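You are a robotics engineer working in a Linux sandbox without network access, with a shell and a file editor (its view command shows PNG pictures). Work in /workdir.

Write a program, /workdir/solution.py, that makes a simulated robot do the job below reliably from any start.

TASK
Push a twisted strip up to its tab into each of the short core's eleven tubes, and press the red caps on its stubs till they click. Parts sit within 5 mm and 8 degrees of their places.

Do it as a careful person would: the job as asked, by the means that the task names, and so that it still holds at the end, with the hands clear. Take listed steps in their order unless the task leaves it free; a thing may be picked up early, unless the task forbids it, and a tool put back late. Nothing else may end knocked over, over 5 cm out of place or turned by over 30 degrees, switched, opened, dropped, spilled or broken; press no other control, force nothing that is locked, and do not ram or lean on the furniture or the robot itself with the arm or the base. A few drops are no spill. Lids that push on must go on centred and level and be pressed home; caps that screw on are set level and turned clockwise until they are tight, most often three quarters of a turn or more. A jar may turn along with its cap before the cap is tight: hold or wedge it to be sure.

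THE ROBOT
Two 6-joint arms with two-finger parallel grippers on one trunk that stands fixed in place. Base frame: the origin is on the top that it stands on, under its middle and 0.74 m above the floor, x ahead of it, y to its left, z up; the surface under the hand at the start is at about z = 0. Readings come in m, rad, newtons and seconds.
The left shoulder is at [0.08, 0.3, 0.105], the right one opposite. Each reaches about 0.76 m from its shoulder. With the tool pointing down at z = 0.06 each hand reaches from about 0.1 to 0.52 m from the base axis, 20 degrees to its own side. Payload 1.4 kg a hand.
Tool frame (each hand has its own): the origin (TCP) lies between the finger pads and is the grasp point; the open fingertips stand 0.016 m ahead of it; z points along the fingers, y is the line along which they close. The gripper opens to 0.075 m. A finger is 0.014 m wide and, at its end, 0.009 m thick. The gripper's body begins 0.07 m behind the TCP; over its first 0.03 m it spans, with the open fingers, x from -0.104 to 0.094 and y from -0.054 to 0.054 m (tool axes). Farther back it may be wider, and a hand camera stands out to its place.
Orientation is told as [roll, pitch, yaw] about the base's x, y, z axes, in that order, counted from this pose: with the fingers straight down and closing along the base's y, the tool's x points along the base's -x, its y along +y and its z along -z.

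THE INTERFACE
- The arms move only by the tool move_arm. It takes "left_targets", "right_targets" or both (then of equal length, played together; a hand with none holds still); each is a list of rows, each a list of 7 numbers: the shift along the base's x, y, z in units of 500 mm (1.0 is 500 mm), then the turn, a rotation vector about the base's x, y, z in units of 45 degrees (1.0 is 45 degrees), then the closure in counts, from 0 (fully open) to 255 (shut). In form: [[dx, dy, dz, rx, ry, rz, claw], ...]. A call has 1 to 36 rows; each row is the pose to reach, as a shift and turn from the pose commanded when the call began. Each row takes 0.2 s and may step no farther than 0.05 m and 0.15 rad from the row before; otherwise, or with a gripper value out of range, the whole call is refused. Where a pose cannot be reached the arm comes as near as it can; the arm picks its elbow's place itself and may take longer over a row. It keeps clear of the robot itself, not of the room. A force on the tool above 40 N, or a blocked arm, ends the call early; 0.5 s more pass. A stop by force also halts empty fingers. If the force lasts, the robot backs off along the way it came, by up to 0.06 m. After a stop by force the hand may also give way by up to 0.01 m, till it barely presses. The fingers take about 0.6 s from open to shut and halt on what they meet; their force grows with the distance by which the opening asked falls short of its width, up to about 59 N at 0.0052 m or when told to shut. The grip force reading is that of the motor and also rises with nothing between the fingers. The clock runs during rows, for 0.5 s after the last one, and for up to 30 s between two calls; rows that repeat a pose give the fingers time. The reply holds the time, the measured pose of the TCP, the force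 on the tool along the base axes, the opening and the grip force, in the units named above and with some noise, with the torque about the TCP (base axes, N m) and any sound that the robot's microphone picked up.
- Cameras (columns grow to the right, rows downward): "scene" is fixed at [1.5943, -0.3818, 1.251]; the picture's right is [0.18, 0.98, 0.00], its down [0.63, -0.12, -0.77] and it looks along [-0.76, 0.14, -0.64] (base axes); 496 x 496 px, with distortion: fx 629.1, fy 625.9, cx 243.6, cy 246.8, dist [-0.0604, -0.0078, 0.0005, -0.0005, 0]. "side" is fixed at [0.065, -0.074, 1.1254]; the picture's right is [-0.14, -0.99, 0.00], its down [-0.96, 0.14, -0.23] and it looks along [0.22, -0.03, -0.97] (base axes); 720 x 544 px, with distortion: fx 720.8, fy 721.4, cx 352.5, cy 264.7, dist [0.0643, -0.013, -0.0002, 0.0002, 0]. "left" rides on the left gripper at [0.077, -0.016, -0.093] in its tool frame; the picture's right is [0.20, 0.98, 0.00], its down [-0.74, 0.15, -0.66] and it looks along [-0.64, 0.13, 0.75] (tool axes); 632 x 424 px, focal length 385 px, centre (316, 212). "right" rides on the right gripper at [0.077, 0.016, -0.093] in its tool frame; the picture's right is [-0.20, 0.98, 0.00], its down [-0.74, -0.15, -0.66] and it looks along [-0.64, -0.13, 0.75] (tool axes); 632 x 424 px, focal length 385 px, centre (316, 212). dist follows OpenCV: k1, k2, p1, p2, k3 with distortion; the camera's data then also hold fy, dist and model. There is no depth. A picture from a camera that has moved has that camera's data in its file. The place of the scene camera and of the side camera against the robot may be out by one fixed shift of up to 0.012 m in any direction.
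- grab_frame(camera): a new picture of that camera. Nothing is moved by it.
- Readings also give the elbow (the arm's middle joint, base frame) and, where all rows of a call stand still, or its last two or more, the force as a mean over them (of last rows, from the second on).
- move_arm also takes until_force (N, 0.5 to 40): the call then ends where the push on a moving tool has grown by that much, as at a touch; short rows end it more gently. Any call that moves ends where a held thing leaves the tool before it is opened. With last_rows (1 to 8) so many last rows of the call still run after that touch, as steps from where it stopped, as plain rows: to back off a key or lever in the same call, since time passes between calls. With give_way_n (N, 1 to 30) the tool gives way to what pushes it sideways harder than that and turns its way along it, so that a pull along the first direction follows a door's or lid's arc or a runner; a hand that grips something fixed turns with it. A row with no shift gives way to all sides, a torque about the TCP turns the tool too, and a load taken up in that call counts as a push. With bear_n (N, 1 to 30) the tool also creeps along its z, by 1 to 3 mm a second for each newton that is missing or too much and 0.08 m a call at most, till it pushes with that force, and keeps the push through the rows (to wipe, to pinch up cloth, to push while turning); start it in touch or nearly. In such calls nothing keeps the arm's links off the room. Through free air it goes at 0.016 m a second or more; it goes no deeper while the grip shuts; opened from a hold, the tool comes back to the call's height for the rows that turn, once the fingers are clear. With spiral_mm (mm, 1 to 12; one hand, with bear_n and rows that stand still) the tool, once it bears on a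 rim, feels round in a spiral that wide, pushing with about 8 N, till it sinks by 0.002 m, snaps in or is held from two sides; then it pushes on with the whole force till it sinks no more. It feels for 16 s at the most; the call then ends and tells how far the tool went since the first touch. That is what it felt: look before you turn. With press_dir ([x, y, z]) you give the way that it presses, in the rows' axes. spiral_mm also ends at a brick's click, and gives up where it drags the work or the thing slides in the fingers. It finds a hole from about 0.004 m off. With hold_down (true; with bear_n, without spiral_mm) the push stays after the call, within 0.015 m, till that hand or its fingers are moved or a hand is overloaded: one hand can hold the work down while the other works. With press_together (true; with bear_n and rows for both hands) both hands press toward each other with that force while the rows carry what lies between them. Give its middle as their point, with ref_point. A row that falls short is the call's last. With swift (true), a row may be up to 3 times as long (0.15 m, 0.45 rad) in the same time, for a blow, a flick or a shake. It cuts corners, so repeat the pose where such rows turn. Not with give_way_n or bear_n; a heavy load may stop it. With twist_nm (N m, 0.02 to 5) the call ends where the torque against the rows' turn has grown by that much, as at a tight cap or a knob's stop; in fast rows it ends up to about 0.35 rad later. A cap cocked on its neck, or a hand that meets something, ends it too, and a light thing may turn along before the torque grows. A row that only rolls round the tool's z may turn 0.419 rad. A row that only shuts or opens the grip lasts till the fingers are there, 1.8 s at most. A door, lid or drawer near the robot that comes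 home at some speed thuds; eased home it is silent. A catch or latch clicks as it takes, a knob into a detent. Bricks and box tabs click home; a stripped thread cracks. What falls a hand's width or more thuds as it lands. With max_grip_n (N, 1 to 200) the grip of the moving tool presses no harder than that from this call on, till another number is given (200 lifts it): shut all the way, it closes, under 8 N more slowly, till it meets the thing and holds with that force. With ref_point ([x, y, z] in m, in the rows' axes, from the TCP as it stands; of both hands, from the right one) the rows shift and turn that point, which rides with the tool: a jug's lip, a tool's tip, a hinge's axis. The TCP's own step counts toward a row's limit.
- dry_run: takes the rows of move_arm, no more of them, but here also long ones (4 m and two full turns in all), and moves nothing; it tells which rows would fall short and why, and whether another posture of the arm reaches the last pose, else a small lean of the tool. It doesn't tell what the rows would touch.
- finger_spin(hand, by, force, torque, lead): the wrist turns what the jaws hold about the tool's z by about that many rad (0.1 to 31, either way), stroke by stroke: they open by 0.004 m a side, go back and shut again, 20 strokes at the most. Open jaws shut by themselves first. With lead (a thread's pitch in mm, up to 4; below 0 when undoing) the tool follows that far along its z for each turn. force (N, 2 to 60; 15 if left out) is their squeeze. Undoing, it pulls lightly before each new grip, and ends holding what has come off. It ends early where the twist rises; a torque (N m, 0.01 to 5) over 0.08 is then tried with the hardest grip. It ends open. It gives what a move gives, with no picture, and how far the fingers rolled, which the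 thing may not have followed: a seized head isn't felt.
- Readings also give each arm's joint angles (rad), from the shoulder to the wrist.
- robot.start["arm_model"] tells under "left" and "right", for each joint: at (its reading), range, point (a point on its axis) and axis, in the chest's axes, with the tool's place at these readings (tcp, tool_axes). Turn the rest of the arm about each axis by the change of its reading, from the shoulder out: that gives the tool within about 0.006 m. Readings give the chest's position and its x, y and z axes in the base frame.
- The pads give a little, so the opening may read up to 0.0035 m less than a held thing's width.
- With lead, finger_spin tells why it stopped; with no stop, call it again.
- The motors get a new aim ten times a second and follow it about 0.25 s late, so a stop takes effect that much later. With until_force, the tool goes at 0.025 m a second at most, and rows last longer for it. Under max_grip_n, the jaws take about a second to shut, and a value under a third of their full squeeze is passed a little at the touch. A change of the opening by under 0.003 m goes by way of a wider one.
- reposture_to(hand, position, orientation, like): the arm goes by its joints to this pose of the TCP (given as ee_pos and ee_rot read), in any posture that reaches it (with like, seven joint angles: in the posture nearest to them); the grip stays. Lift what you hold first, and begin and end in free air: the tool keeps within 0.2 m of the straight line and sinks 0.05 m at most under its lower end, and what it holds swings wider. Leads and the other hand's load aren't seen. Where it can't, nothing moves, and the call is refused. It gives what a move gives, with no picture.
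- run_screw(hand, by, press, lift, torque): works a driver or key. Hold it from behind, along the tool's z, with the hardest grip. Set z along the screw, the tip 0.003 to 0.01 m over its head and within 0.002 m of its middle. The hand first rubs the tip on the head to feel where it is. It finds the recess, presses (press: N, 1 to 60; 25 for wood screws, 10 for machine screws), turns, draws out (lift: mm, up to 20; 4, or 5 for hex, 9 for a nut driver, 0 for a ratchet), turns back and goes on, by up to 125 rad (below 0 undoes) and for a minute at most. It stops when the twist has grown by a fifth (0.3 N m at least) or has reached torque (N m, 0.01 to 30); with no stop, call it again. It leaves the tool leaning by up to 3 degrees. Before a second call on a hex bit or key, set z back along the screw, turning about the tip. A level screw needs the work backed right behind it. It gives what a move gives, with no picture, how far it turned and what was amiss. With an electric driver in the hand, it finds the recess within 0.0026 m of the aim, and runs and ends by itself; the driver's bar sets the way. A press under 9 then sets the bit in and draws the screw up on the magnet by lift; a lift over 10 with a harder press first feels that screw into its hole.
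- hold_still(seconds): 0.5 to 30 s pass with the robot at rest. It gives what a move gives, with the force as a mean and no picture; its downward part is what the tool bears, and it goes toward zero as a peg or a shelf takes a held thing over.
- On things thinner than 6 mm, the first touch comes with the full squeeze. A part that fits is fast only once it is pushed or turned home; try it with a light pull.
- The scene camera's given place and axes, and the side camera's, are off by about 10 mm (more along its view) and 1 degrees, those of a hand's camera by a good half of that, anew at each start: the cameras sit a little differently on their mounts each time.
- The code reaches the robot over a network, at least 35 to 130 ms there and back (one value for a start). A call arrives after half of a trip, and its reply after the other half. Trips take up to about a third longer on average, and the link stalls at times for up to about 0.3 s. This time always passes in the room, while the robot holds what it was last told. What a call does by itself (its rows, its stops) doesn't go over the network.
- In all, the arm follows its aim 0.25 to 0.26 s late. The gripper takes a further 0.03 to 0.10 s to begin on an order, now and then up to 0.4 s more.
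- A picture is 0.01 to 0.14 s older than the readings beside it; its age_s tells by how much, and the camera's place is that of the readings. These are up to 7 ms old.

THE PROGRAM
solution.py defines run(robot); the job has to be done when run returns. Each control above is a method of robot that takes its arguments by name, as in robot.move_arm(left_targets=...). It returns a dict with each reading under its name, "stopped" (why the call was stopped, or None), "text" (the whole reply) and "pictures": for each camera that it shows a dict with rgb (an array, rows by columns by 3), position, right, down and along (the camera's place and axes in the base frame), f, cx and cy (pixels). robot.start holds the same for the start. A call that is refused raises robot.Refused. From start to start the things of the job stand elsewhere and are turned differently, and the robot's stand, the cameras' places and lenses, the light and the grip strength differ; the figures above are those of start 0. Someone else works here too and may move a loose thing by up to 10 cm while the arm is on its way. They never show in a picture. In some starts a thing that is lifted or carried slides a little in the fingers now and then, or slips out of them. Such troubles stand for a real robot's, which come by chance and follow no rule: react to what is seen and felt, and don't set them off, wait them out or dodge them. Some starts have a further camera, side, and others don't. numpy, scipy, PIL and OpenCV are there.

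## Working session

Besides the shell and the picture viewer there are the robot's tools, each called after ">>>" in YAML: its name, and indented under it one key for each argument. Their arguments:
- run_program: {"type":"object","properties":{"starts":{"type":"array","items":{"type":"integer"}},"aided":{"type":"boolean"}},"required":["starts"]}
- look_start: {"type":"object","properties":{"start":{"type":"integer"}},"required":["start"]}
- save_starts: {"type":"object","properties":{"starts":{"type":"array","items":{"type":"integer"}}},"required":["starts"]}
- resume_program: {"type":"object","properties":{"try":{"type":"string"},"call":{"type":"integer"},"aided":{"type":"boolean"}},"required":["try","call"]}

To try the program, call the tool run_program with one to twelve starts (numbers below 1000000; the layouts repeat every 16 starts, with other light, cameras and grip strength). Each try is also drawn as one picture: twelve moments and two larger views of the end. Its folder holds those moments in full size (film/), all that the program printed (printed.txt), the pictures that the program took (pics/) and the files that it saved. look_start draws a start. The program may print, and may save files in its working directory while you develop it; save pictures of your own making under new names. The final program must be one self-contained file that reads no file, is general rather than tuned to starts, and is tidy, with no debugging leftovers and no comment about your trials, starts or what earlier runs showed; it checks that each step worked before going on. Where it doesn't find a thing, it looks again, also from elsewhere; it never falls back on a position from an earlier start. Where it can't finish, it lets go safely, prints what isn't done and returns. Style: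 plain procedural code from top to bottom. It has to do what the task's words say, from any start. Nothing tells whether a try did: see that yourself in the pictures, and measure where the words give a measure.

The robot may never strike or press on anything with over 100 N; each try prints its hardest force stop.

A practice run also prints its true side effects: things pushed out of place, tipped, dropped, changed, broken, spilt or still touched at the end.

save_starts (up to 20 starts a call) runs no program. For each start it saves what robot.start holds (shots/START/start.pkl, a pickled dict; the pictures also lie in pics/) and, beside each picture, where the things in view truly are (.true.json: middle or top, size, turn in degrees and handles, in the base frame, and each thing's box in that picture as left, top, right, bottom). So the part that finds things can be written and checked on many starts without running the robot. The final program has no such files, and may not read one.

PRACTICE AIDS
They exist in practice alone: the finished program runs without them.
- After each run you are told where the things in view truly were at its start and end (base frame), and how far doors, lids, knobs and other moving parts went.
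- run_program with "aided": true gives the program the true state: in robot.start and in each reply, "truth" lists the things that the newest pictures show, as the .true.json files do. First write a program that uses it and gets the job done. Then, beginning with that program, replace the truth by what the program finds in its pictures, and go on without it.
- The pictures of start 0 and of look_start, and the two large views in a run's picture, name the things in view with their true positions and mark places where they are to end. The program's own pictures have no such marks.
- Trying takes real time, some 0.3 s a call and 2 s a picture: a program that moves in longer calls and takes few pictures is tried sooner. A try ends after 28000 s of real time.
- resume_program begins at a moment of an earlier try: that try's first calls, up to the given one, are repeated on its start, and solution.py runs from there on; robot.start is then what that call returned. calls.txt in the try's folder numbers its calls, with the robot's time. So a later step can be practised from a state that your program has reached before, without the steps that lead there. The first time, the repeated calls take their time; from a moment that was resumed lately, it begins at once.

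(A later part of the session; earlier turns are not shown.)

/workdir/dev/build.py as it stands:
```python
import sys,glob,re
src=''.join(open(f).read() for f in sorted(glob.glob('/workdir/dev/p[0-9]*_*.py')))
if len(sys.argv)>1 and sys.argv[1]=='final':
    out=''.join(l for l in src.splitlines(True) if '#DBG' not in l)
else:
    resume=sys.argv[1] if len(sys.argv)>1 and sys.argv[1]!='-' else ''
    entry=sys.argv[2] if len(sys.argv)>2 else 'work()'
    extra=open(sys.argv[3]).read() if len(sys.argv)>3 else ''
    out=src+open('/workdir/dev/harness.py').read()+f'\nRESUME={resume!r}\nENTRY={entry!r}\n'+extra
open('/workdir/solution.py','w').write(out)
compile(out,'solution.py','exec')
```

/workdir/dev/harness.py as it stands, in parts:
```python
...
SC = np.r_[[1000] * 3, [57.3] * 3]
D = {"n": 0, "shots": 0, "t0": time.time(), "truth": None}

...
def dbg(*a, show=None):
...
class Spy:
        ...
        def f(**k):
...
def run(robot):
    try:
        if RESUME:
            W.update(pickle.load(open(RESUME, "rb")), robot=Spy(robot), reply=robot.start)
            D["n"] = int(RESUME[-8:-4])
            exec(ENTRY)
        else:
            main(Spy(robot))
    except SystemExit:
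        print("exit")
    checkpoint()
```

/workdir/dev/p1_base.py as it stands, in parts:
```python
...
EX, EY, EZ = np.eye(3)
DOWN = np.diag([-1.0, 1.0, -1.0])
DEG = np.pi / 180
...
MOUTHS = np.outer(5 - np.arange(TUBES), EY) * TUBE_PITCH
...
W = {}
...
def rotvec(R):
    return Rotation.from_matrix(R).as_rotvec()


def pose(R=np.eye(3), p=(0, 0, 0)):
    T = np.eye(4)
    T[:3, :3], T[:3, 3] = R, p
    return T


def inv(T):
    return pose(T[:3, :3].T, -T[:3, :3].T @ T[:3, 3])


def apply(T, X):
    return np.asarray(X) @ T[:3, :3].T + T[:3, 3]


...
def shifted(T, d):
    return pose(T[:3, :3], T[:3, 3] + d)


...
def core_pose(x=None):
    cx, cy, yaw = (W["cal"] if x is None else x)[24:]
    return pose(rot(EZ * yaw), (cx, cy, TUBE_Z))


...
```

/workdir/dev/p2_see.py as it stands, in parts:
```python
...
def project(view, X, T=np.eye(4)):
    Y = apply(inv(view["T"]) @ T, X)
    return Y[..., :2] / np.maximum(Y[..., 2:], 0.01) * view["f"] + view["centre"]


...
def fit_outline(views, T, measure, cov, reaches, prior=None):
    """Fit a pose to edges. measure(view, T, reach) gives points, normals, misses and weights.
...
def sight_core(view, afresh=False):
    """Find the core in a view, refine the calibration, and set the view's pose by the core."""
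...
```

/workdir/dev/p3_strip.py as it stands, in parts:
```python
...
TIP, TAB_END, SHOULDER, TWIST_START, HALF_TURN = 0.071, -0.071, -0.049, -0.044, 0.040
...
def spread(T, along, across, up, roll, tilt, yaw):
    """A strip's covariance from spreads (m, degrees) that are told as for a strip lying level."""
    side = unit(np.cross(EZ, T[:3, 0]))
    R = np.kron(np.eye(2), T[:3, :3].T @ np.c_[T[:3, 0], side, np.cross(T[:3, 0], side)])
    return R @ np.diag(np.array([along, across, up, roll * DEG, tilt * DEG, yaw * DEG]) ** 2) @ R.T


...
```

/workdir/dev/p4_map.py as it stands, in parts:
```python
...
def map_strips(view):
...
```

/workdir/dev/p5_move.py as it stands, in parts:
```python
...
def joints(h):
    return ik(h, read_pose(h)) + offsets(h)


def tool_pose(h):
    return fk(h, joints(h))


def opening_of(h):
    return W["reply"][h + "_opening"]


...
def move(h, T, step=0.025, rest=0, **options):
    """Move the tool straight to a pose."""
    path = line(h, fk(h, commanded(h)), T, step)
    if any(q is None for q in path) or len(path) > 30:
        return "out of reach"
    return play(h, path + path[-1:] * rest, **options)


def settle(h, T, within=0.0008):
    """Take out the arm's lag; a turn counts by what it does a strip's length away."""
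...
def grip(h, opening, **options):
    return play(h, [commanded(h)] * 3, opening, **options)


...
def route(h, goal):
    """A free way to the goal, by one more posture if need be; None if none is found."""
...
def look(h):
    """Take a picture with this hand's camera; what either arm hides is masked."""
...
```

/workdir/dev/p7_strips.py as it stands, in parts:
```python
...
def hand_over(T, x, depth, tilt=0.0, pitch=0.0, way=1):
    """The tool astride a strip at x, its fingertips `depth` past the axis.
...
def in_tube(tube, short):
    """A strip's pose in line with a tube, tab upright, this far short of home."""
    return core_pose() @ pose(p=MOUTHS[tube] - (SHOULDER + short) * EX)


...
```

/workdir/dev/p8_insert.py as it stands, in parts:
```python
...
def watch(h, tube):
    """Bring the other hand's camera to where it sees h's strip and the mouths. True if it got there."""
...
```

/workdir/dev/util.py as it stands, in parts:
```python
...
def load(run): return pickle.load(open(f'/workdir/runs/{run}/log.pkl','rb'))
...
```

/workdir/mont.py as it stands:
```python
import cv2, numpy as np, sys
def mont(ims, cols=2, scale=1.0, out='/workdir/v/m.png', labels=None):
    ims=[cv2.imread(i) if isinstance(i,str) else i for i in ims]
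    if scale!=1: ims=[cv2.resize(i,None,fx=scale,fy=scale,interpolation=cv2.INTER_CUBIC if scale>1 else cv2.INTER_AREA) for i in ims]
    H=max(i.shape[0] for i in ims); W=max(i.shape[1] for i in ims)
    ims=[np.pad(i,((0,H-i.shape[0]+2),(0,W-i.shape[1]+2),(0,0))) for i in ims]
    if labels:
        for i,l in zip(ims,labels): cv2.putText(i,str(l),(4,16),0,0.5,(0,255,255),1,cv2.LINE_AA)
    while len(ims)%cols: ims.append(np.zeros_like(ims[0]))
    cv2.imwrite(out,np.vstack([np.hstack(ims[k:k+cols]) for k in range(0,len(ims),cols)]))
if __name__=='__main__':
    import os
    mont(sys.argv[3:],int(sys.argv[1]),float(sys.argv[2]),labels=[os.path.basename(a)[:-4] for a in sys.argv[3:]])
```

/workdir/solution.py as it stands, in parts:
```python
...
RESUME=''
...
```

>>> run_program:
  starts: [4,0]
  aided: true

```text
start 4: the program crashed; ended at 39 s after 15 calls; force stops 0; side effects: none; picture: runs/006_start4/film.png
truly, at the start (base frame, m): tabbed strip middle [0.359, 0.377, 0.03], turned 0.0 degrees; tabbed strip middle [0.359, 0.344, 0.03], turned 0.0 degrees; tabbed strip middle [0.326, 0.483, 0.009], turned 49.0 degrees; tabbed strip middle [0.216, 0.361, 0.009], turned 91.0 degrees; tabbed strip middle [0.281, 0.038, 0.009], turned -15.0 degrees; tabbed strip middle [0.191, 0.169, 0.009], turned 61.0 degrees; tabbed strip middle [0.291, -0.174, 0.01], turned -178.0 degrees; tabbed strip middle [0.359, -0.257, 0.03], turned 0.0 degrees; tabbed strip middle [0.303, -0.083, 0.01], turned -129.0 degrees; tabbed strip middle [0.347, -0.412, 0.01], turned 6.0 degrees; tabbed strip middle [0.359, -0.356, 0.03], turned 0.0 degrees; red dust cap middle [0.33, 0.121, 0.01], turned -37.0 degrees; red dust cap middle [0.2, -0.138, 0.01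], turned 11.0 degrees; leaflet middle [0.639, -0.005, 0.133], turned -90.0 degrees
truly, at the end (base frame, m): tabbed strip middle [0.359, 0.377, 0.03], turned 0.0 degrees; tabbed strip middle [0.359, 0.344, 0.03], turned 0.0 degrees; tabbed strip middle [0.326, 0.483, 0.009], turned 49.0 degrees; tabbed strip middle [0.216, 0.361, 0.009], turned 91.0 degrees; tabbed strip middle [0.281, 0.038, 0.009], turned -15.0 degrees; tabbed strip middle [0.191, 0.169, 0.009], turned 61.0 degrees; tabbed strip middle [0.291, -0.174, 0.01], turned -178.0 degrees; tabbed strip middle [0.359, -0.257, 0.03], turned 0.0 degrees; tabbed strip middle [0.303, -0.083, 0.01], turned -129.0 degrees; tabbed strip middle [0.347, -0.412, 0.01], turned 6.0 degrees; tabbed strip middle [0.359, -0.356, 0.03], turned 0.0 degrees; red dust cap middle [0.33, 0.121, 0.01], turned -37.0 degrees; red dust cap middle [0.2, -0.138, 0.01], turned 11.0 degrees; leaflet middle [0.639, -0.005, 0.133], turned -90.0 degrees
15 found True True [0.358,-0.013,-0.009] [0.1,0.5,-0.7,1.2,1.5,-1.9] 
Traceback (most recent call last):
  File "solution.py", line 1526, in run
    main(Spy(robot))
    ~~~~^^^^^^^^^^^^
  File "solution.py", line 1434, in run
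    dbg("found", find_core(h, places), calibrate(h), W["cal"][24:], offsets(h) / DEG)  #DBG
                 ~~~~~~~~~^^^^^^^^^^^
  File "solution.py", line 979, in find_core
    view = look_at(h, middle + 1.25 * MOUTHS, eyes_on_core(h, middle, (0.27, 0.38)))
                                              ~~~~~~~~~~~~^^^^^^^^^^^^^^^^^^^^^^^^^
  File "solution.py", line 970, in eyes_on_core
    return eyes_round(middle, distances, (105 * SIDE[h], 190 * SIDE[h]), (30, 65))
  File "solution.py", line 949, in eyes_round
    d, b, e = (W["random"].uniform(*span, count) for span in (distances, bearings, elevations))
    ^^^^^^^
  File "solution.py", line 949, in <genexpr>
    d, b, e = (W["random"].uniform(*span, count) for span in (distances, bearings, elevations))
               ~~~~~~~~~~~~~~~~~~~^^^^^^^^^^^^^^
  File "numpy/random/_generator.pyx", line 1098, in numpy.random._generator.Generator.uniform
  File "numpy/random/_common.pyx", line 635, in numpy.random._common.cont
  File "numpy/random/_common.pyx", line 433, in numpy.random._common.check_constraint
ValueError: high - low < 0

start 0: the program crashed; ended at 40 s after 14 calls; force stops 0; side effects: none; picture: runs/006_start0/film.png
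truly, at the start (base frame, m): tabbed strip middle [0.434, 0.103, 0.024], turned 20.0 degrees; tabbed strip middle [0.198, 0.213, 0.009], turned 90.0 degrees; tabbed strip middle [0.321, 0.34, 0.009], turned 169.0 degrees; tabbed strip middle [0.306, -0.035, 0.009], turned -60.0 degrees; tabbed strip middle [0.158, 0.006, 0.009], turned 35.0 degrees; tabbed strip middle [0.264, 0.254, 0.017], turned 81.0 degrees; tabbed strip middle [0.381, -0.324, 0.03], turned 10.0 degrees; tabbed strip middle [0.349, -0.541, 0.01], turned -138.0 degrees; tabbed strip middle [0.359, -0.39, 0.03], turned 0.0 degrees; tabbed strip middle [0.359, -0.423, 0.03], turned 0.0 degrees; tabbed strip middle [0.212, -0.332, 0.01], turned 53.0 degrees; red dust cap middle [0.166, -0.22, 0.01], turned 118.0 degrees; red dust cap middle [0.166, -0.064, 0.01], turned 99.0 degrees; leaflet middle [0.633, -0.108, 0.133], turned -90.0 degrees
truly, at the end (base frame, m): tabbed strip middle [0.434, 0.103, 0.024], turned 20.0 degrees; tabbed strip middle [0.198, 0.213, 0.009], turned 90.0 degrees; tabbed strip middle [0.321, 0.34, 0.009], turned 169.0 degrees; tabbed strip middle [0.306, -0.035, 0.009], turned -60.0 degrees; tabbed strip middle [0.158, 0.006, 0.009], turned 35.0 degrees; tabbed strip middle [0.264, 0.254, 0.017], turned 81.0 degrees; tabbed strip middle [0.381, -0.324, 0.03], turned 10.0 degrees; tabbed strip middle [0.349, -0.541, 0.01], turned -138.0 degrees; tabbed strip middle [0.359, -0.39, 0.03], turned 0.0 degrees; tabbed strip middle [0.359, -0.423, 0.03], turned 0.0 degrees; tabbed strip middle [0.212, -0.332, 0.01], turned 53.0 degrees; red dust cap middle [0.166, -0.22, 0.01], turned 118.0 degrees; red dust cap middle [0.166, -0.064, 0.01], turned 99.0 degrees; leaflet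 middle [0.633, -0.108, 0.133], turned -90.0 degrees
14 found True True [0.368,-0.113,-0.007] [-0.0,0.6,-0.4,-1.6,1.4,-1.1] 
Traceback (most recent call last):
  File "solution.py", line 1526, in run
    main(Spy(robot))
    ~~~~^^^^^^^^^^^^
  File "solution.py", line 1434, in run
    dbg("found", find_core(h, places), calibrate(h), W["cal"][24:], offsets(h) / DEG)  #DBG
                 ~~~~~~~~~^^^^^^^^^^^
  File "solution.py", line 979, in find_core
    view = look_at(h, middle + 1.25 * MOUTHS, eyes_on_core(h, middle, (0.27, 0.38)))
                                              ~~~~~~~~~~~~^^^^^^^^^^^^^^^^^^^^^^^^^
  File "solution.py", line 970, in eyes_on_core
    return eyes_round(middle, distances, (105 * SIDE[h], 190 * SIDE[h]), (30, 65))
  File "solution.py", line 949, in eyes_round
    d, b, e = (W["random"].uniform(*span, count) for span in (distances, bearings, elevations))
    ^^^^^^^
  File "solution.py", line 949, in <genexpr>
    d, b, e = (W["random"].uniform(*span, count) for span in (distances, bearings, elevations))
               ~~~~~~~~~~~~~~~~~~~^^^^^^^^^^^^^^
  File "numpy/random/_generator.pyx", line 1098, in numpy.random._generator.Generator.uniform
  File "numpy/random/_common.pyx", line 635, in numpy.random._common.cont
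  File "numpy/random/_common.pyx", line 433, in numpy.random._common.check_constraint
ValueError: high - low < 0
```

```bash
cd /workdir/dev; sed -i 's/uniform(\*span, count)/uniform(*sorted(span), count)/' p5_move.py
python - <<'E'
s=open('harness.py').read()
s=s.replace('''D = {"n"''','''LOGFILE = open("dbg.txt", "w")
say = print


def print(*a, flush=True):
    say(*a, file=LOGFILE, flush=True)


D = {"n"''')
s=s.replace('''        print("exit")
''','''        print("exit")
    except Exception:
        print(traceback.format_exc()[-900:])
        say("CRASH")
''')
open('harness.py','w').write(s)
E
python build.py
```

```text
(no output)
```

>>> run_program:
  starts: [4]
  aided: true

```text
start 4: the program ran to its end; ended at 310 s after 149 calls; force stops 0; side effects: sc strip6 is still touched; picture: runs/007_start4/film.png
truly, at the start (base frame, m): tabbed strip middle [0.359, 0.377, 0.03], turned 0.0 degrees; tabbed strip middle [0.359, 0.344, 0.03], turned 0.0 degrees; tabbed strip middle [0.326, 0.483, 0.009], turned 49.0 degrees; tabbed strip middle [0.216, 0.361, 0.009], turned 91.0 degrees; tabbed strip middle [0.281, 0.038, 0.009], turned -15.0 degrees; tabbed strip middle [0.191, 0.169, 0.009], turned 61.0 degrees; tabbed strip middle [0.291, -0.174, 0.01], turned -178.0 degrees; tabbed strip middle [0.359, -0.257, 0.03], turned 0.0 degrees; tabbed strip middle [0.303, -0.083, 0.01], turned -129.0 degrees; tabbed strip middle [0.347, -0.412, 0.01], turned 6.0 degrees; tabbed strip middle [0.359, -0.356, 0.03], turned 0.0 degrees; red dust cap middle [0.33, 0.121, 0.01], turned -37.0 degrees; red dust cap middle [0.2, -0.138, 0.01], turned 11.0 degrees; leaflet middle [0.639, -0.005, 0.133], turned -90.0 degrees
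truly, at the end (base frame, m): tabbed strip middle [0.391, 0.107, 0.043], turned 0.0 degrees; tabbed strip middle [0.405, 0.08, 0.043], turned 0.0 degrees; tabbed strip middle [0.392, 0.135, 0.043], turned 0.0 degrees; tabbed strip middle [0.216, 0.361, 0.009], turned 91.0 degrees; tabbed strip middle [0.281, 0.038, 0.009], turned -15.0 degrees; tabbed strip middle [0.266, 0.049, 0.042], turned 0.0 degrees; tabbed strip middle [0.291, -0.174, 0.01], turned -178.0 degrees; tabbed strip middle [0.359, -0.257, 0.03], turned 0.0 degrees; tabbed strip middle [0.303, -0.083, 0.01], turned -129.0 degrees; tabbed strip middle [0.347, -0.412, 0.01], turned 6.0 degrees; tabbed strip middle [0.359, -0.356, 0.03], turned 0.0 degrees; red dust cap middle [0.33, 0.121, 0.01], turned -37.0 degrees; red dust cap middle [0.2, -0.138, 0.01], turned 11.0 degrees; leaflet middle [0.639, -0.005, 0.133], turned -90.0 degrees
```

```bash
cd /workdir/runs; cat $(ls -d */ | tail -1)dbg.txt
```

```text
16 found True True [0.354,-0.015,-0.019] [-0.3,0.9,-0.4,1.0,1.8,-1.8] 
28 found True True [0.356,-0.012,-0.011] [-0.4,0.4,-0.0,1.7,1.4,-0.5] 
47   strip [0.355,0.371,0.03] -0.2037 -5.328 202 True 
47   strip [0.354,0.34,0.029] -0.4828 -0.6698 198 False 
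47   strip [0.322,0.475,0.011] 48.44 47.71 151 True 
47   strip [0.212,0.356,0.011] 90.3 47.68 221 False 
47   strip [0.186,0.166,0.016] 59.72 47.62 250 True 
47   strip [0.274,0.035,0.005] -15.98 46.74 256 True 
47   strip [0.298,-0.09,0.01] -129.3 0.9524 171 True 
47   strip [0.285,-0.181,0.011] -178.1 9.857 254 True 
47   strip [0.351,-0.263,0.028] 0.6976 -0.7896 210 False 
47   strip [0.346,-0.364,0.029] -1.057 14.01 209 False 
47   strip [0.337,-0.421,0.009] 5.703 -6.767 253 True 
47   cap [0.326,0.121,0.003] True 
47   cap [0.191,-0.138,0.005] True 
47 checkpoint; sim 153.7 real 170 cpu 59
47 chose 0 left [0.322,0.475,0.011] 48.44 47.71 False 
49 close True 197.6 [0.326,0.48,0.005] 47.98 46.67 d0049_close.jpg
49 plan -0.004066 {'x': -0.063, 'depth': 0.001, 'pitch': 0.2618, 'way': 1.0, 'lean': 0.0, 'opening': 0.0262} 16 False 
55 at grasp [0.9,0.6,-0.0,-0.2,5.5,6.2] None 
56 shut 0.0006 52.9 [-0.9,1.9,0.2,-15.6,0.6,6.7] 
61 grip True 158 210 [-1.9,0.9,2.7,-0.4,1.1,-0.6] d0061_grip.jpg
64 off 0.002975 
65 enter None [-0.8, 1.6, -1.0] [-0.1,1.2,0.3,0.0,0.1,0.3] 
66 grip True 106 160 [0.466,-0.223,-0.313,0.181,-0.141,-0.285] d0066_grip.jpg
66 tip [-71.7,0.7,0.2] 
67 in None 0.01664 [-1.1, 1.0, -1.6] [-3.1,1.4,-1.6,0.9,0.7,-0.1] 
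74   >> stopped in row 4 (left hand): the force on the tool changed by as much as was asked; the commanded pose now lies on the row's line, as far along as th
74 seat stopped in row 4 (left hand): the force on the tool changed by as much as was asked; the commanded pose now lies on the row's line, as far along as the tool got 0.0006 [1.0, 0.0, 0.0] [11.0,1.7,-8.1,-8.0,0.8,4.4] 
78 after True d0078_after.jpg
79 after True d0079_after.jpg
79 checkpoint; sim 208.8 real 228 cpu 65
79 chose 1 left [0.355,0.371,0.03] -0.2037 -5.328 False 
81 close True 187.6 [0.358,0.371,0.029] -0.7506 -2.126 d0081_close.jpg
81 plan 0 {'x': -0.063, 'depth': 0.001, 'pitch': 0.2618, 'way': 1.0, 'lean': 0.0, 'opening': 0.0149} 0.654 False 
85 at grasp [-0.7,-0.2,0.2,2.7,2.5,-1.7] None 
86 shut 0.0006 52.9 [-0.7,0.3,0.5,-2.0,0.3,-0.7] 
91 grip True 207 302 [-1.2,-0.4,-0.5,-0.3,-1.1,0.2] d0091_grip.jpg
92 off 0.002604 
93 enter None [0.2, 1.1, -0.1] [0.2,1.2,-0.4,0.3,-0.3,0.0] 
94 grip True 142 216 [0.125,0.163,-0.371,0.153,0.317,0.32] d0094_grip.jpg
94 tip [-71.7,2.2,-1.1] 
95 in None 0.01512 [-1.2, 2.0, -1.1] [-3.1,1.2,-1.2,0.6,0.5,0.4] 
102   >> stopped in row 3 (left hand): the force on the tool changed by as much as was asked; the commanded pose now lies on the row's line, as far along as th
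102 seat stopped in row 3 (left hand): the force on the tool changed by as much as was asked; the commanded pose now lies on the row's line, as far along as the tool got 0.0011 [0.9, -1.4, 0.0] [14.5,3.3,-10.1,-6.7,12.7,11.7] 
106 after True d0106_after.jpg
107 after True d0107_after.jpg
107 checkpoint; sim 247.1 real 267 cpu 69
107 chose 2 left [0.357,0.338,0.029] -0.6959 0.3847 False 
109 close True 188 [0.358,0.338,0.028] -0.8058 -1.763 d0109_close.jpg
109 plan 0 {'x': -0.063, 'depth': 0.001, 'pitch': 0.0873, 'way': 1.0, 'lean': 0.0, 'opening': 0.0147} 0.2258 False 
114 at grasp [-0.1,-0.3,0.4,0.9,-2.8,0.4] None 
115 shut 0.0008 52.5 [-0.1,0.1,0.4,1.9,-0.8,0.4] 
120 grip True 159 192 [-1.5,0.0,0.5,-0.4,-0.3,-0.3] d0120_grip.jpg
122 off 0.00122 
123 enter None [-0.4, 1.4, -1.4] [0.571,0.967,0.852,0.069,0.132,0.287] 
124 grip True 108 124 [1.6,0.1,-0.6,-0.7,0.2,0.3] d0124_grip.jpg
124 tip [-69.8,2.1,-0.5] 
125 in None 0.02237 [-0.9, -0.2, -0.1] [-5.0,1.8,-1.9,0.5,1.1,-0.2] 
131   >> stopped in row 9 (left hand): the force on the tool changed by as much as was asked; the commanded pose now lies on the row's line, as far along as th
131 seat stopped in row 9 (left hand): the force on the tool changed by as much as was asked; the commanded pose now lies on the row's line, as far along as the tool got 0.0005 [-0.1, 0.0, 1.0] [0.9,1.8,-1.1,-6.5,2.7,2.7] 
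135 after True d0135_after.jpg
136 after True d0136_after.jpg
136 checkpoint; sim 287.8 real 308 cpu 72
136 chose 3 right [0.186,0.166,0.016] 59.72 47.62 False 
139 close True 153.2 [0.19,0.167,0.012] 59.91 49.27 d0139_close.jpg
139 plan 0.002428 {'x': -0.063, 'depth': 0.001, 'pitch': 0.0873, 'way': 1.0, 'lean': 0.0, 'opening': 0.0272} 16 False 
145 at grasp [0.5,1.0,-1.2,-2.6,-0.6,2.1] None 
146 shut 0.0009 53.5 [-0.8,2.7,-1.0,-11.9,-11.3,-4.2] 
exit
149 checkpoint; sim 310.2 real 329 cpu 77
```

```bash
cd /workdir/runs/007_start4; python /workdir/mont.py 3 0.42 d0049_close.jpg d0061_grip.jpg d0066_grip.jpg d0081_close.jpg d0091_grip.jpg d0094_grip.jpg d0078_after.jpg d0079_after.jpg d0139_close.jpg d0135_after.jpg d0136_after.jpg d0107_after.jpg
```

```text
(no output)
```

View /workdir/v/m.png

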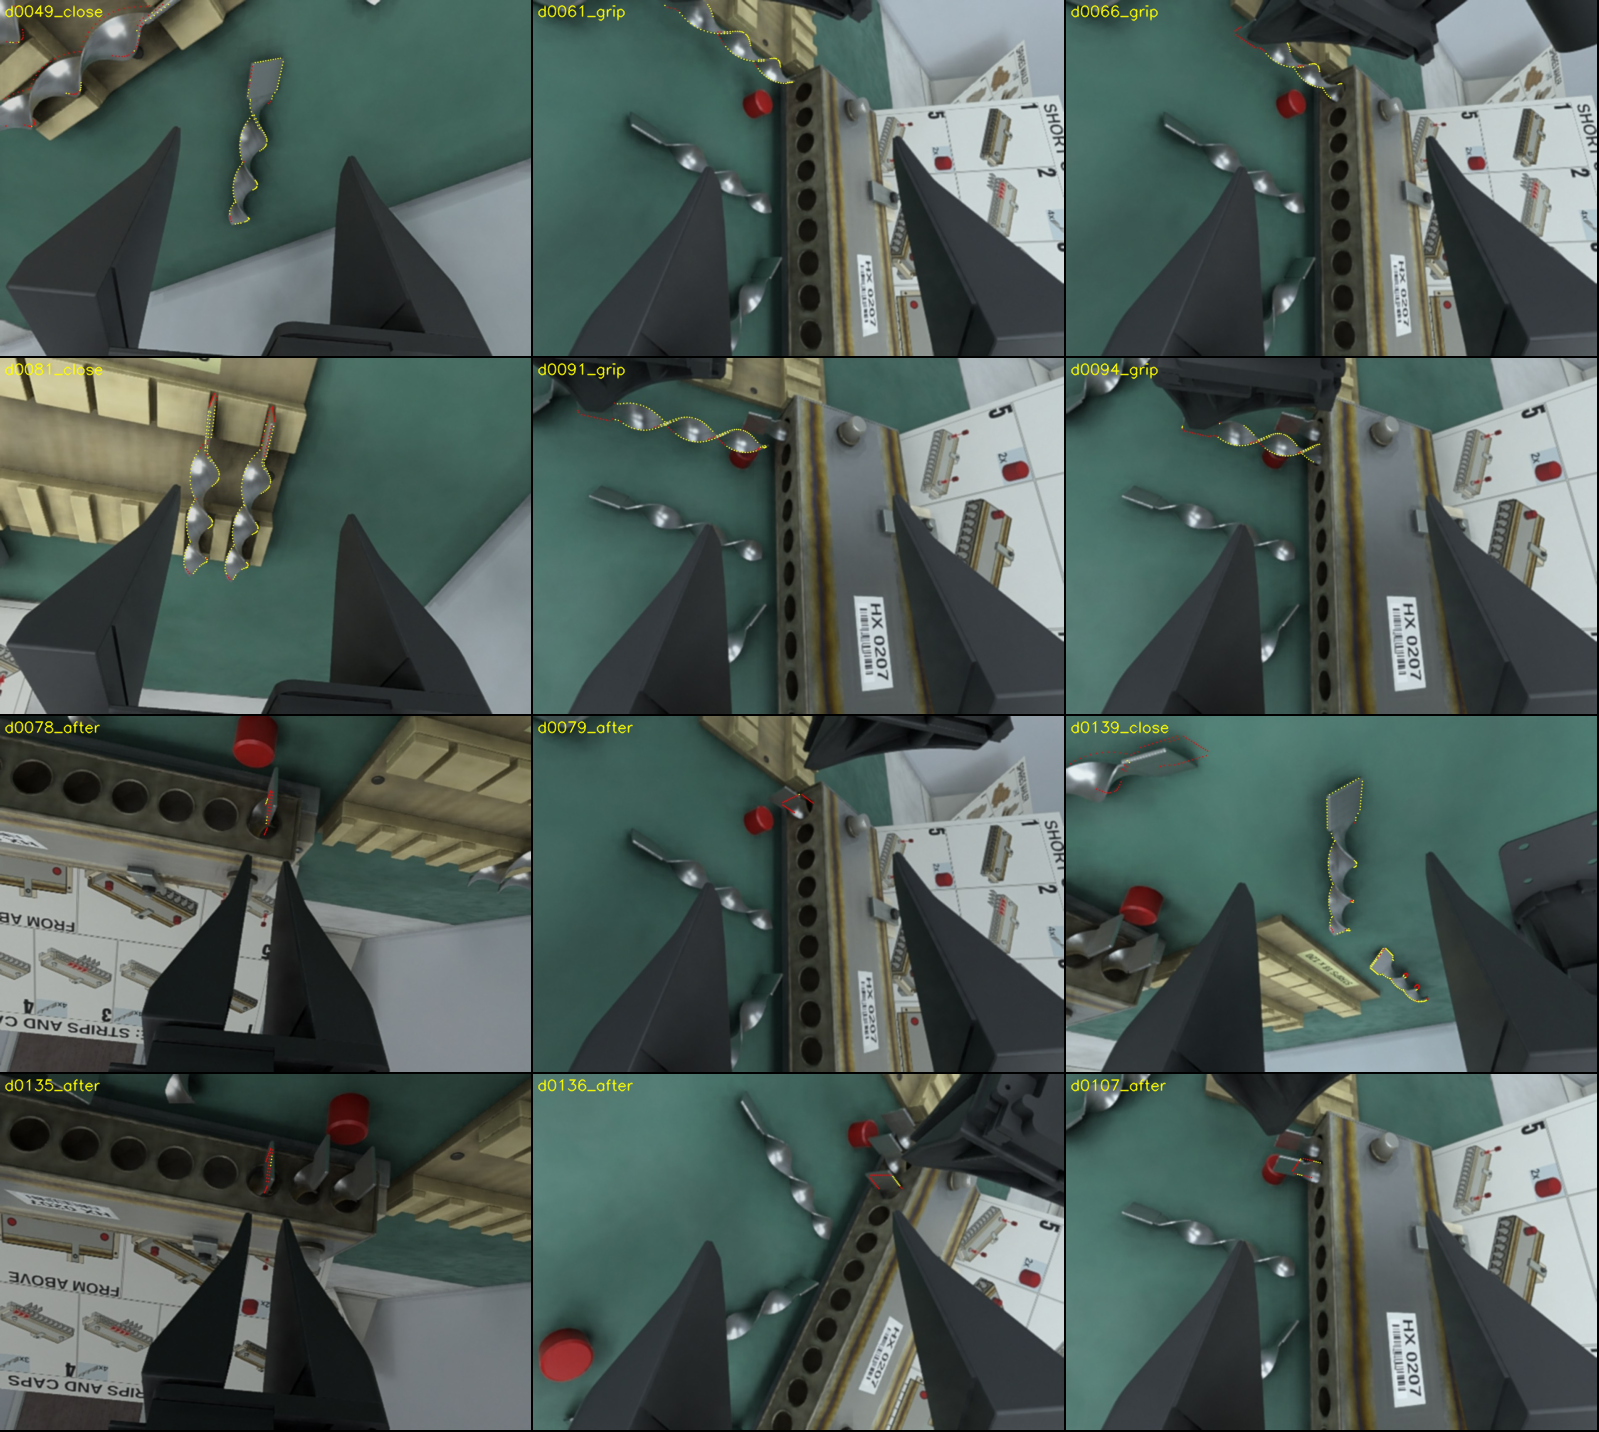

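```bash
cd /workdir/dev; python - <<'E'
s=open('harness.py').read()
s=s.replace('''            W.update(pickle.load(open(RESUME, "rb")), robot=Spy(robot), reply=robot.start)
            D["n"] = int(RESUME[-8:-4])
''','''            saved = pickle.load(open(RESUME.split("@")[0], "rb"))
            W.update(saved.get("W", saved), robot=Spy(robot), reply=robot.start)
            W.setdefault("random", np.random.default_rng(1))
            D["n"] = int(RESUME.split("@")[1] if "@" in RESUME else RESUME[-8:-4])
''')
open('harness.py','w').write(s)
E
cat > x1.py <<'E'
def exp():
    h='left'; W['held'][h]=None; W['claw'][h]=255; tube=1
    ref=core_pose()@pose(p=MOUTHS[tube])
    def rep(t): T=inv(ref)@tool_pose(h); dbg(t,T[:3,3]*1000,rotvec(T[:3,:3]@DOWN)/DEG,np.array(W['reply'][h+'_wrist_force']),np.array(W['reply'][h+'_moment']),opening_of(h))
    rep('start'); v=look('right'); sight_core(v); dbg('v',show=(v,[]))
    C=tool_pose(h)
    for k in range(1,11):
        move(h,shifted(C,EX*0.003*k),contact=True); rep(k)
    v=look('right'); sight_core(v); dbg('v',show=(v,[]))
E
python build.py /workdir/runs/007_start4/pic0094.pkl@101 'exp()' x1.py; sed -n 96,103p ../runs/007_start4/calls.txt
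cat > dbg1.py <<'E'
from fake import *
W.update(pickle.load(open('/workdir/runs/007_start4/state0149.pkl','rb')))
print(joints('left')/DEG,joints('right')/DEG,tool_pose('right')[:3,3])
S.travel=lambda h,q,*a,**k: print('travel',route(h,q) is not None) or True
print(watch('right',3))
E
python dbg1.py
```

```text
96 236.2 s move_arm
97 238.6 s move_arm
98 239.3 s move_arm
99 240.1 s move_arm
100 240.9 s move_arm
101 242.2 s move_arm
102 243.4 s move_arm
103 244.2 s move_arm
```

>>> resume_program:
  try: "007_start4"
  call: 101

```text
start 4: the program ran to its end; ended at 250 s after 12 calls; force stops 0; side effects: sc strip1 is still touched; picture: runs/008_start4/film.png
truly, at the start (base frame, m): tabbed strip middle [0.359, 0.377, 0.03], turned 0.0 degrees; tabbed strip middle [0.359, 0.344, 0.03], turned 0.0 degrees; tabbed strip middle [0.326, 0.483, 0.009], turned 49.0 degrees; tabbed strip middle [0.216, 0.361, 0.009], turned 91.0 degrees; tabbed strip middle [0.281, 0.038, 0.009], turned -15.0 degrees; tabbed strip middle [0.191, 0.169, 0.009], turned 61.0 degrees; tabbed strip middle [0.291, -0.174, 0.01], turned -178.0 degrees; tabbed strip middle [0.359, -0.257, 0.03], turned 0.0 degrees; tabbed strip middle [0.303, -0.083, 0.01], turned -129.0 degrees; tabbed strip middle [0.347, -0.412, 0.01], turned 6.0 degrees; tabbed strip middle [0.359, -0.356, 0.03], turned 0.0 degrees; red dust cap middle [0.33, 0.121, 0.01], turned -37.0 degrees; red dust cap middle [0.2, -0.138, 0.01], turned 11.0 degrees; leaflet middle [0.639, -0.005, 0.133], turned -90.0 degrees
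truly, at the end (base frame, m): tabbed strip middle [0.398, 0.107, 0.043], turned -1.0 degrees; tabbed strip middle [0.359, 0.344, 0.03], turned 0.0 degrees; tabbed strip middle [0.391, 0.135, 0.043], turned 0.0 degrees; tabbed strip middle [0.216, 0.361, 0.009], turned 91.0 degrees; tabbed strip middle [0.281, 0.038, 0.009], turned -15.0 degrees; tabbed strip middle [0.191, 0.169, 0.009], turned 61.0 degrees; tabbed strip middle [0.291, -0.174, 0.01], turned -178.0 degrees; tabbed strip middle [0.359, -0.257, 0.03], turned 0.0 degrees; tabbed strip middle [0.303, -0.083, 0.01], turned -129.0 degrees; tabbed strip middle [0.347, -0.412, 0.01], turned 6.0 degrees; tabbed strip middle [0.359, -0.356, 0.03], turned 0.0 degrees; red dust cap middle [0.33, 0.121, 0.01], turned -37.0 degrees; red dust cap middle [0.2, -0.138, 0.01], turned 11.0 degrees; leaflet middle [0.639, -0.005, 0.133], turned -90.0 degrees
```

```bash
cd /workdir/runs; cat $(ls -d */ | tail -1)dbg.txt
```

```text
101 start [-45.8,1.1,6.8] [-0.0,-35.5,-0.1] [-0.3,-0.2,-0.4] [0.0,0.04,0.02] 0.0011 
102 v d0102_v.jpg
103 1 [-44.1,2.3,6.4] [0.4,-35.4,-0.1] [-0.4,1.3,-0.6] [0.0,-0.06,0.05] 0.0011 
104 2 [-41.2,2.7,6.3] [0.5,-35.4,-0.0] [-0.4,0.9,1.3] [-0.01,0.02,0.04] 0.0011 
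105 3 [-37.7,2.7,6.1] [0.5,-35.5,0.0] [-2.3,1.1,0.3] [-0.01,-0.03,0.04] 0.0011 
106 4 [-36.4,3.0,6.5] [0.5,-35.2,-0.2] [-4.7,3.4,4.4] [-0.03,-0.09,0.05] 0.0011 
107 5 [-35.9,3.4,6.8] [0.6,-34.6,-0.5] [-8.0,2.5,6.9] [-0.01,-0.33,0.04] 0.0011 
108 6 [-35.5,3.9,6.4] [0.5,-34.0,-0.8] [-10.6,2.0,10.3] [-0.06,-0.34,0.07] 0.0011 
109 7 [-35.4,4.5,6.3] [0.5,-33.4,-0.9] [-11.1,1.6,12.1] [-0.04,-0.31,0.05] 0.0011 
110 8 [-35.2,4.9,6.0] [0.4,-32.9,-1.2] [-13.3,1.6,14.8] [-0.04,-0.32,0.02] 0.0011 
111 9 [-34.6,4.9,5.6] [0.5,-32.1,-1.4] [-15.6,2.2,19.3] [-0.12,-0.28,0.08] 0.0011 
112 10 [-34.3,5.2,5.1] [0.5,-31.3,-1.4] [-16.8,2.1,20.1] [-0.07,-0.27,0.1] 0.0011 
113 v d0113_v.jpg
113 checkpoint; sim 249.4 real 197 cpu 2
```

```bash
cd /workdir/dev; cat > x1.py <<'E'
def tr(t,h='right',near=None):
    r=W['robot'].grab_frame(camera=h)
    dbg(t,[(x['centre'],x['yaw'],x['tilt']) for x in r['truth'] if x['name'][0]=='t' and abs(x['centre'][2]-0.044)<0.004])
def exp():
    h='left'; W['held'][h]=None; W['claw'][h]=207
    def rep(t,tube): T=inv(core_pose()@pose(p=MOUTHS[tube]))@tool_pose(h); dbg(t,T[:3,3]*1000,rotvec(T[:3,:3]@DOWN)/DEG,np.array(W['reply'][h+'_wrist_force']),opening_of(h))
    tr('before')
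    for tube,dy in ((1,0),(0,0.003)):
        P=lambda s: shifted(hand_over(in_tube(tube,s),TAB_END-0.011,0.004,pitch=38*DEG),dy*EY)
        move(h,P(0.032),0.012,opening=0.014); grip(h,0); settle(h,P(0.03)); rep('ready',tube)
        v=look(h); dbg('own',sight_core(v),show=(v,[]))
        for s in np.arange(0.024,-0.011,-0.003):
            move(h,P(s),contact=s<0.007); rep(round(s*1000),tube)
        tr('after')
        move(h,P(0.032)); v=look(h); dbg('own',sight_core(v),show=(v,[in_tube(tube,0)]))
E
python build.py /workdir/runs/007_start4/pic0094.pkl@96 'exp()' x1.py; python dbg1.py
```

```text
(no output)
```

>>> resume_program:
  try: "007_start4"
  call: 96
  aided: true

```text
start 4: the program ran to its end; ended at 265 s after 40 calls; force stops 0; side effects: none; picture: runs/009_start4/film.png
truly, at the start (base frame, m): tabbed strip middle [0.359, 0.377, 0.03], turned 0.0 degrees; tabbed strip middle [0.359, 0.344, 0.03], turned 0.0 degrees; tabbed strip middle [0.326, 0.483, 0.009], turned 49.0 degrees; tabbed strip middle [0.216, 0.361, 0.009], turned 91.0 degrees; tabbed strip middle [0.281, 0.038, 0.009], turned -15.0 degrees; tabbed strip middle [0.191, 0.169, 0.009], turned 61.0 degrees; tabbed strip middle [0.291, -0.174, 0.01], turned -178.0 degrees; tabbed strip middle [0.359, -0.257, 0.03], turned 0.0 degrees; tabbed strip middle [0.303, -0.083, 0.01], turned -129.0 degrees; tabbed strip middle [0.347, -0.412, 0.01], turned 6.0 degrees; tabbed strip middle [0.359, -0.356, 0.03], turned 0.0 degrees; red dust cap middle [0.33, 0.121, 0.01], turned -37.0 degrees; red dust cap middle [0.2, -0.138, 0.01], turned 11.0 degrees; leaflet middle [0.639, -0.005, 0.133], turned -90.0 degrees
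truly, at the end (base frame, m): tabbed strip middle [0.409, 0.107, 0.042], turned 0.0 degrees; tabbed strip middle [0.359, 0.344, 0.03], turned 0.0 degrees; tabbed strip middle [0.409, 0.135, 0.043], turned 0.0 degrees; tabbed strip middle [0.216, 0.361, 0.009], turned 91.0 degrees; tabbed strip middle [0.281, 0.038, 0.009], turned -15.0 degrees; tabbed strip middle [0.191, 0.169, 0.009], turned 61.0 degrees; tabbed strip middle [0.291, -0.174, 0.01], turned -178.0 degrees; tabbed strip middle [0.359, -0.257, 0.03], turned 0.0 degrees; tabbed strip middle [0.303, -0.083, 0.01], turned -129.0 degrees; tabbed strip middle [0.347, -0.412, 0.01], turned 6.0 degrees; tabbed strip middle [0.359, -0.356, 0.03], turned 0.0 degrees; red dust cap middle [0.33, 0.121, 0.01], turned -37.0 degrees; red dust cap middle [0.2, -0.138, 0.01], turned 11.0 degrees; leaflet middle [0.639, -0.005, 0.133], turned -90.0 degrees
```

```bash
cd /workdir/runs; cat $(ls -d */ | tail -1)dbg.txt
```

```text
97 before [([0.389, 0.107, 0.043], 0.0, 4), ([0.391, 0.135, 0.043], 0.0, 177)] 
100 ready [-70.1,-0.2,7.2] [-0.2,-37.9,-0.2] [-1.2,0.9,-0.6] 0 
101 own True d0101_own.jpg
102 24 [-65.3,-0.0,6.1] [0.3,-38.0,0.0] [-0.6,0.2,0.7] 0 
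103 21 [-60.8,-0.0,7.1] [0.4,-38.1,0.2] [-0.8,0.8,-1.2] 0 
104 18 [-57.3,0.4,7.0] [-0.0,-38.0,0.0] [-1.8,-0.5,0.2] 0 
105 15 [-56.0,0.3,7.0] [-0.0,-38.0,0.0] [-0.6,0.5,-0.1] 0 
106 12 [-52.8,0.0,6.6] [0.0,-37.8,-0.0] [-0.8,0.6,-0.1] 0 
107 9 [-48.8,-0.4,7.1] [-0.3,-38.3,-0.0] [0.0,0.1,-0.6] 0 
108 6 [-45.9,-0.0,6.8] [-0.2,-38.3,0.0] [-1.3,0.2,0.0] 0 
109 3 [-42.5,0.3,7.0] [-0.2,-38.3,0.0] [-1.9,1.3,-0.6] 0 
110 0 [-40.3,0.5,7.1] [-0.2,-38.3,0.0] [-0.8,-0.4,-0.2] 0 
111 -3 [-37.0,0.5,6.7] [-0.2,-38.3,0.0] [-0.5,0.5,-0.3] 0 
112 -6 [-35.6,1.0,6.0] [-0.1,-37.6,-0.2] [-3.0,0.9,-0.1] 0 
113 -9 [-35.1,1.0,5.7] [-0.1,-36.8,-0.6] [-4.1,0.3,2.9] 0 
114 after [([0.409, 0.107, 0.044], -1.0, 16), ([0.391, 0.135, 0.043], 0.0, 177)] 
116 own True d0116_own.jpg
120 ready [-69.9,3.2,7.1] [0.2,-37.9,-0.1] [-0.2,0.1,-0.2] 0.0001 
121 own True d0121_own.jpg
122 24 [-64.5,3.2,5.6] [0.1,-38.1,-0.0] [1.0,-1.4,-0.6] 0.0001 
123 21 [-61.3,3.0,6.9] [-0.3,-37.9,0.3] [-0.2,-0.3,-0.6] 0.0001 
124 18 [-58.4,2.8,7.1] [0.2,-38.0,0.2] [-0.8,0.6,-0.5] 0.0001 
125 15 [-54.8,3.1,7.2] [0.1,-38.0,-0.2] [-0.9,1.6,-0.5] 0.0001 
126 12 [-52.8,3.5,6.7] [0.1,-37.9,-0.3] [0.3,1.1,-0.3] 0.0001 
127 9 [-49.5,2.7,6.7] [-0.4,-38.0,-0.1] [-0.5,0.4,-0.5] 0.0001 
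128 6 [-45.5,2.6,7.2] [-0.1,-37.9,0.4] [-1.1,0.3,0.2] 0.0001 
129 3 [-42.8,3.0,6.8] [0.0,-37.9,0.5] [-1.7,-0.8,-0.5] 0.0001 
130 0 [-40.0,3.0,7.2] [0.0,-38.0,0.6] [-0.8,0.8,-1.0] 0.0001 
131 -3 [-36.9,3.1,7.2] [-0.0,-37.9,0.5] [-1.5,0.9,-0.1] 0.0001 
132 -6 [-36.4,2.7,5.3] [-0.2,-37.2,0.0] [-2.3,0.8,-0.2] 0.0001 
133 -9 [-36.2,3.1,4.2] [-0.2,-36.7,-0.3] [-3.5,0.6,-0.4] 0.0001 
134 after [([0.409, 0.107, 0.042], 0.0, 15), ([0.409, 0.135, 0.043], 0.0, 180)] 
136 own True d0136_own.jpg
136 checkpoint; sim 265.4 real 232 cpu 2
```

```bash
cd /workdir/dev; cat > lab.py <<'E'
import sys,pickle,glob,os,time; sys.path.insert(0,'/workdir'); sys.path.insert(0,'/workdir/dev')
from mont import mont
src=''.join(open(f).read() for f in sorted(glob.glob('/workdir/dev/p[0-9]*_*.py')))
exec(compile(src,'/tmp/all.py','exec')); open('/tmp/all.py','w').write(src)
np.set_printoptions(precision=3,suppress=True,linewidth=200); SC=np.r_[[1000]*3,[57.3]*3]
def dbg(*a,show=None): print(*[x.round(3) if isinstance(x,np.ndarray) else round(x,4) if isinstance(x,float) else x for x in a])
def rundir(run): return glob.glob(f'/workdir/runs/{run}*')[0]
def restore(run,n):
    e=pickle.load(open(f'{rundir(run)}/pic{n:04d}.pkl','rb')); W.clear(); W.update(e['W']); W['random']=np.random.default_rng(0)
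    p=dict(e['p']); p['rgb']=cv2.imdecode(p['rgb'],1)
    class R:
        def grab_frame(s,camera): return {'pictures':{camera:p}}
    W['robot']=R(); v=look(e['c']); v['truth']=e['truth']; v['raw']=p['rgb']; return v
def shots(run): return [int(f[-8:-4]) for f in sorted(glob.glob(rundir(run)+'/pic0*.pkl')+glob.glob(rundir(run)+'/pic1*.pkl'))]
def crop(v,X,r=70,s=4,Ts=(),gamma=0.7,img=None,pts=None):
    c=project(v,np.array(X,float)); M=np.array([[s,0,s*(r-c[0])],[0,s,s*(r-c[1])]])
    src=v['raw'][:,:,::-1] if img is None else np.dstack([np.clip(img,0,255)]*3)
    im=cv2.warpAffine((255*(src/255)**gamma).astype(np.uint8),M,(2*r*s,2*r*s),flags=cv2.INTER_CUBIC)
    for T in Ts:
        T,me=T if isinstance(T,tuple) else (T,measure_strip)
        P,n,miss,w=me(v,T,1.5)
        for u,m,k in zip(project(v,P,T)@M[:,:2].T+M[:,2],miss,w): cv2.circle(im,tuple(np.round(u*8).astype(int).tolist()),9,(0,0,255) if k<0.3 or abs(m)>1 else (0,255,255),-1,cv2.LINE_AA,3)
    if pts is not None:
        for u in project(v,pts)@M[:,:2].T+M[:,2]: cv2.circle(im,tuple(np.round(u*8).astype(int).tolist()),9,(255,255,0),-1,cv2.LINE_AA,3)
    return im
E
python - <<'E'
from lab import *
ims=[]
for run,n,k in [('009',116,1),('009',136,0),('009',134,0),('007',135,1),('007',136,1),('007',107,1)]:
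    v=restore(run,n); sight_core(v); ims.append(crop(v,apply(in_tube(k,0),(-0.06,0,0)),65,4))
mont(ims,3,1)
E
cat > dbg1.py <<'E'
from lab import *
W.update(pickle.load(open('/workdir/runs/007_start4/state0149.pkl','rb')))
print(joints('left')/DEG,joints('right')/DEG,tool_pose('right')[:3,3])
travel=lambda h,q,*a,**k: print('travel',route(h,q) is not None) or True
print(watch('right',3))
E
python dbg1.py; tail -4 ../runs/007_start4/calls.txt
```

```text
[  0.097 -25.843  88.824  79.96    0.015   0.236] [63.541 25.678 87.969 64.305  4.773 64.218] [0.203 0.045 0.056]
False
146 304.4 s move_arm
147 306.1 s move_arm
148 309.1 s move_arm
149 310.2 s move_arm
```

View /workdir/v/m.png

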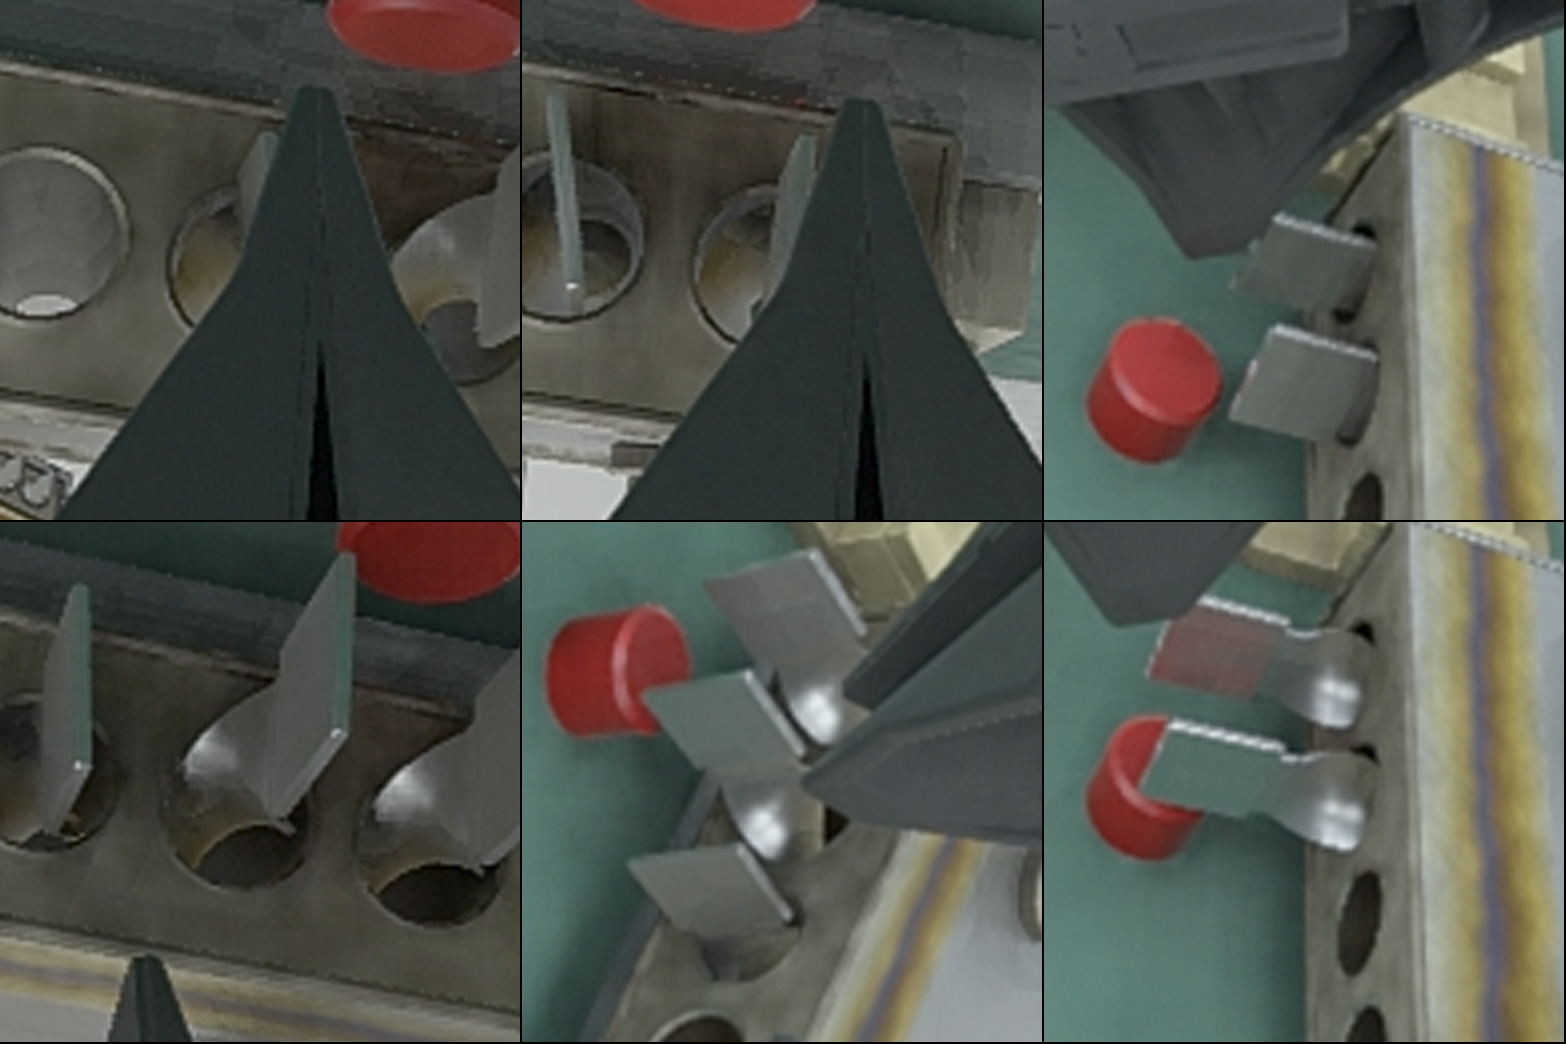

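```bash
cd /workdir/dev; python - <<'E'
from lab import *
ims=[]
for n in (49,139,91):
    v=restore('007',n)
    if n==91:
        T=tool_pose('left')@W['held']['left']['grip']; T=fit_outline([v],T,measure_strip,spread(T,.004,.004,.004,10,5,5),(7,5,4,3,2,1.5))[0]
    else:
        map_strips(v); T=min(W['strips'],key=lambda s:np.linalg.norm(project(v,s['T'][:3,3])-(316,170)))['T']
    ims+=[crop(v,apply(T,(x,0,0)),52,5,[T]) for x in (-0.05,0.045)]
mont(ims[::2]+ims[1::2],3,1)
E
```

```text
(no output)
```

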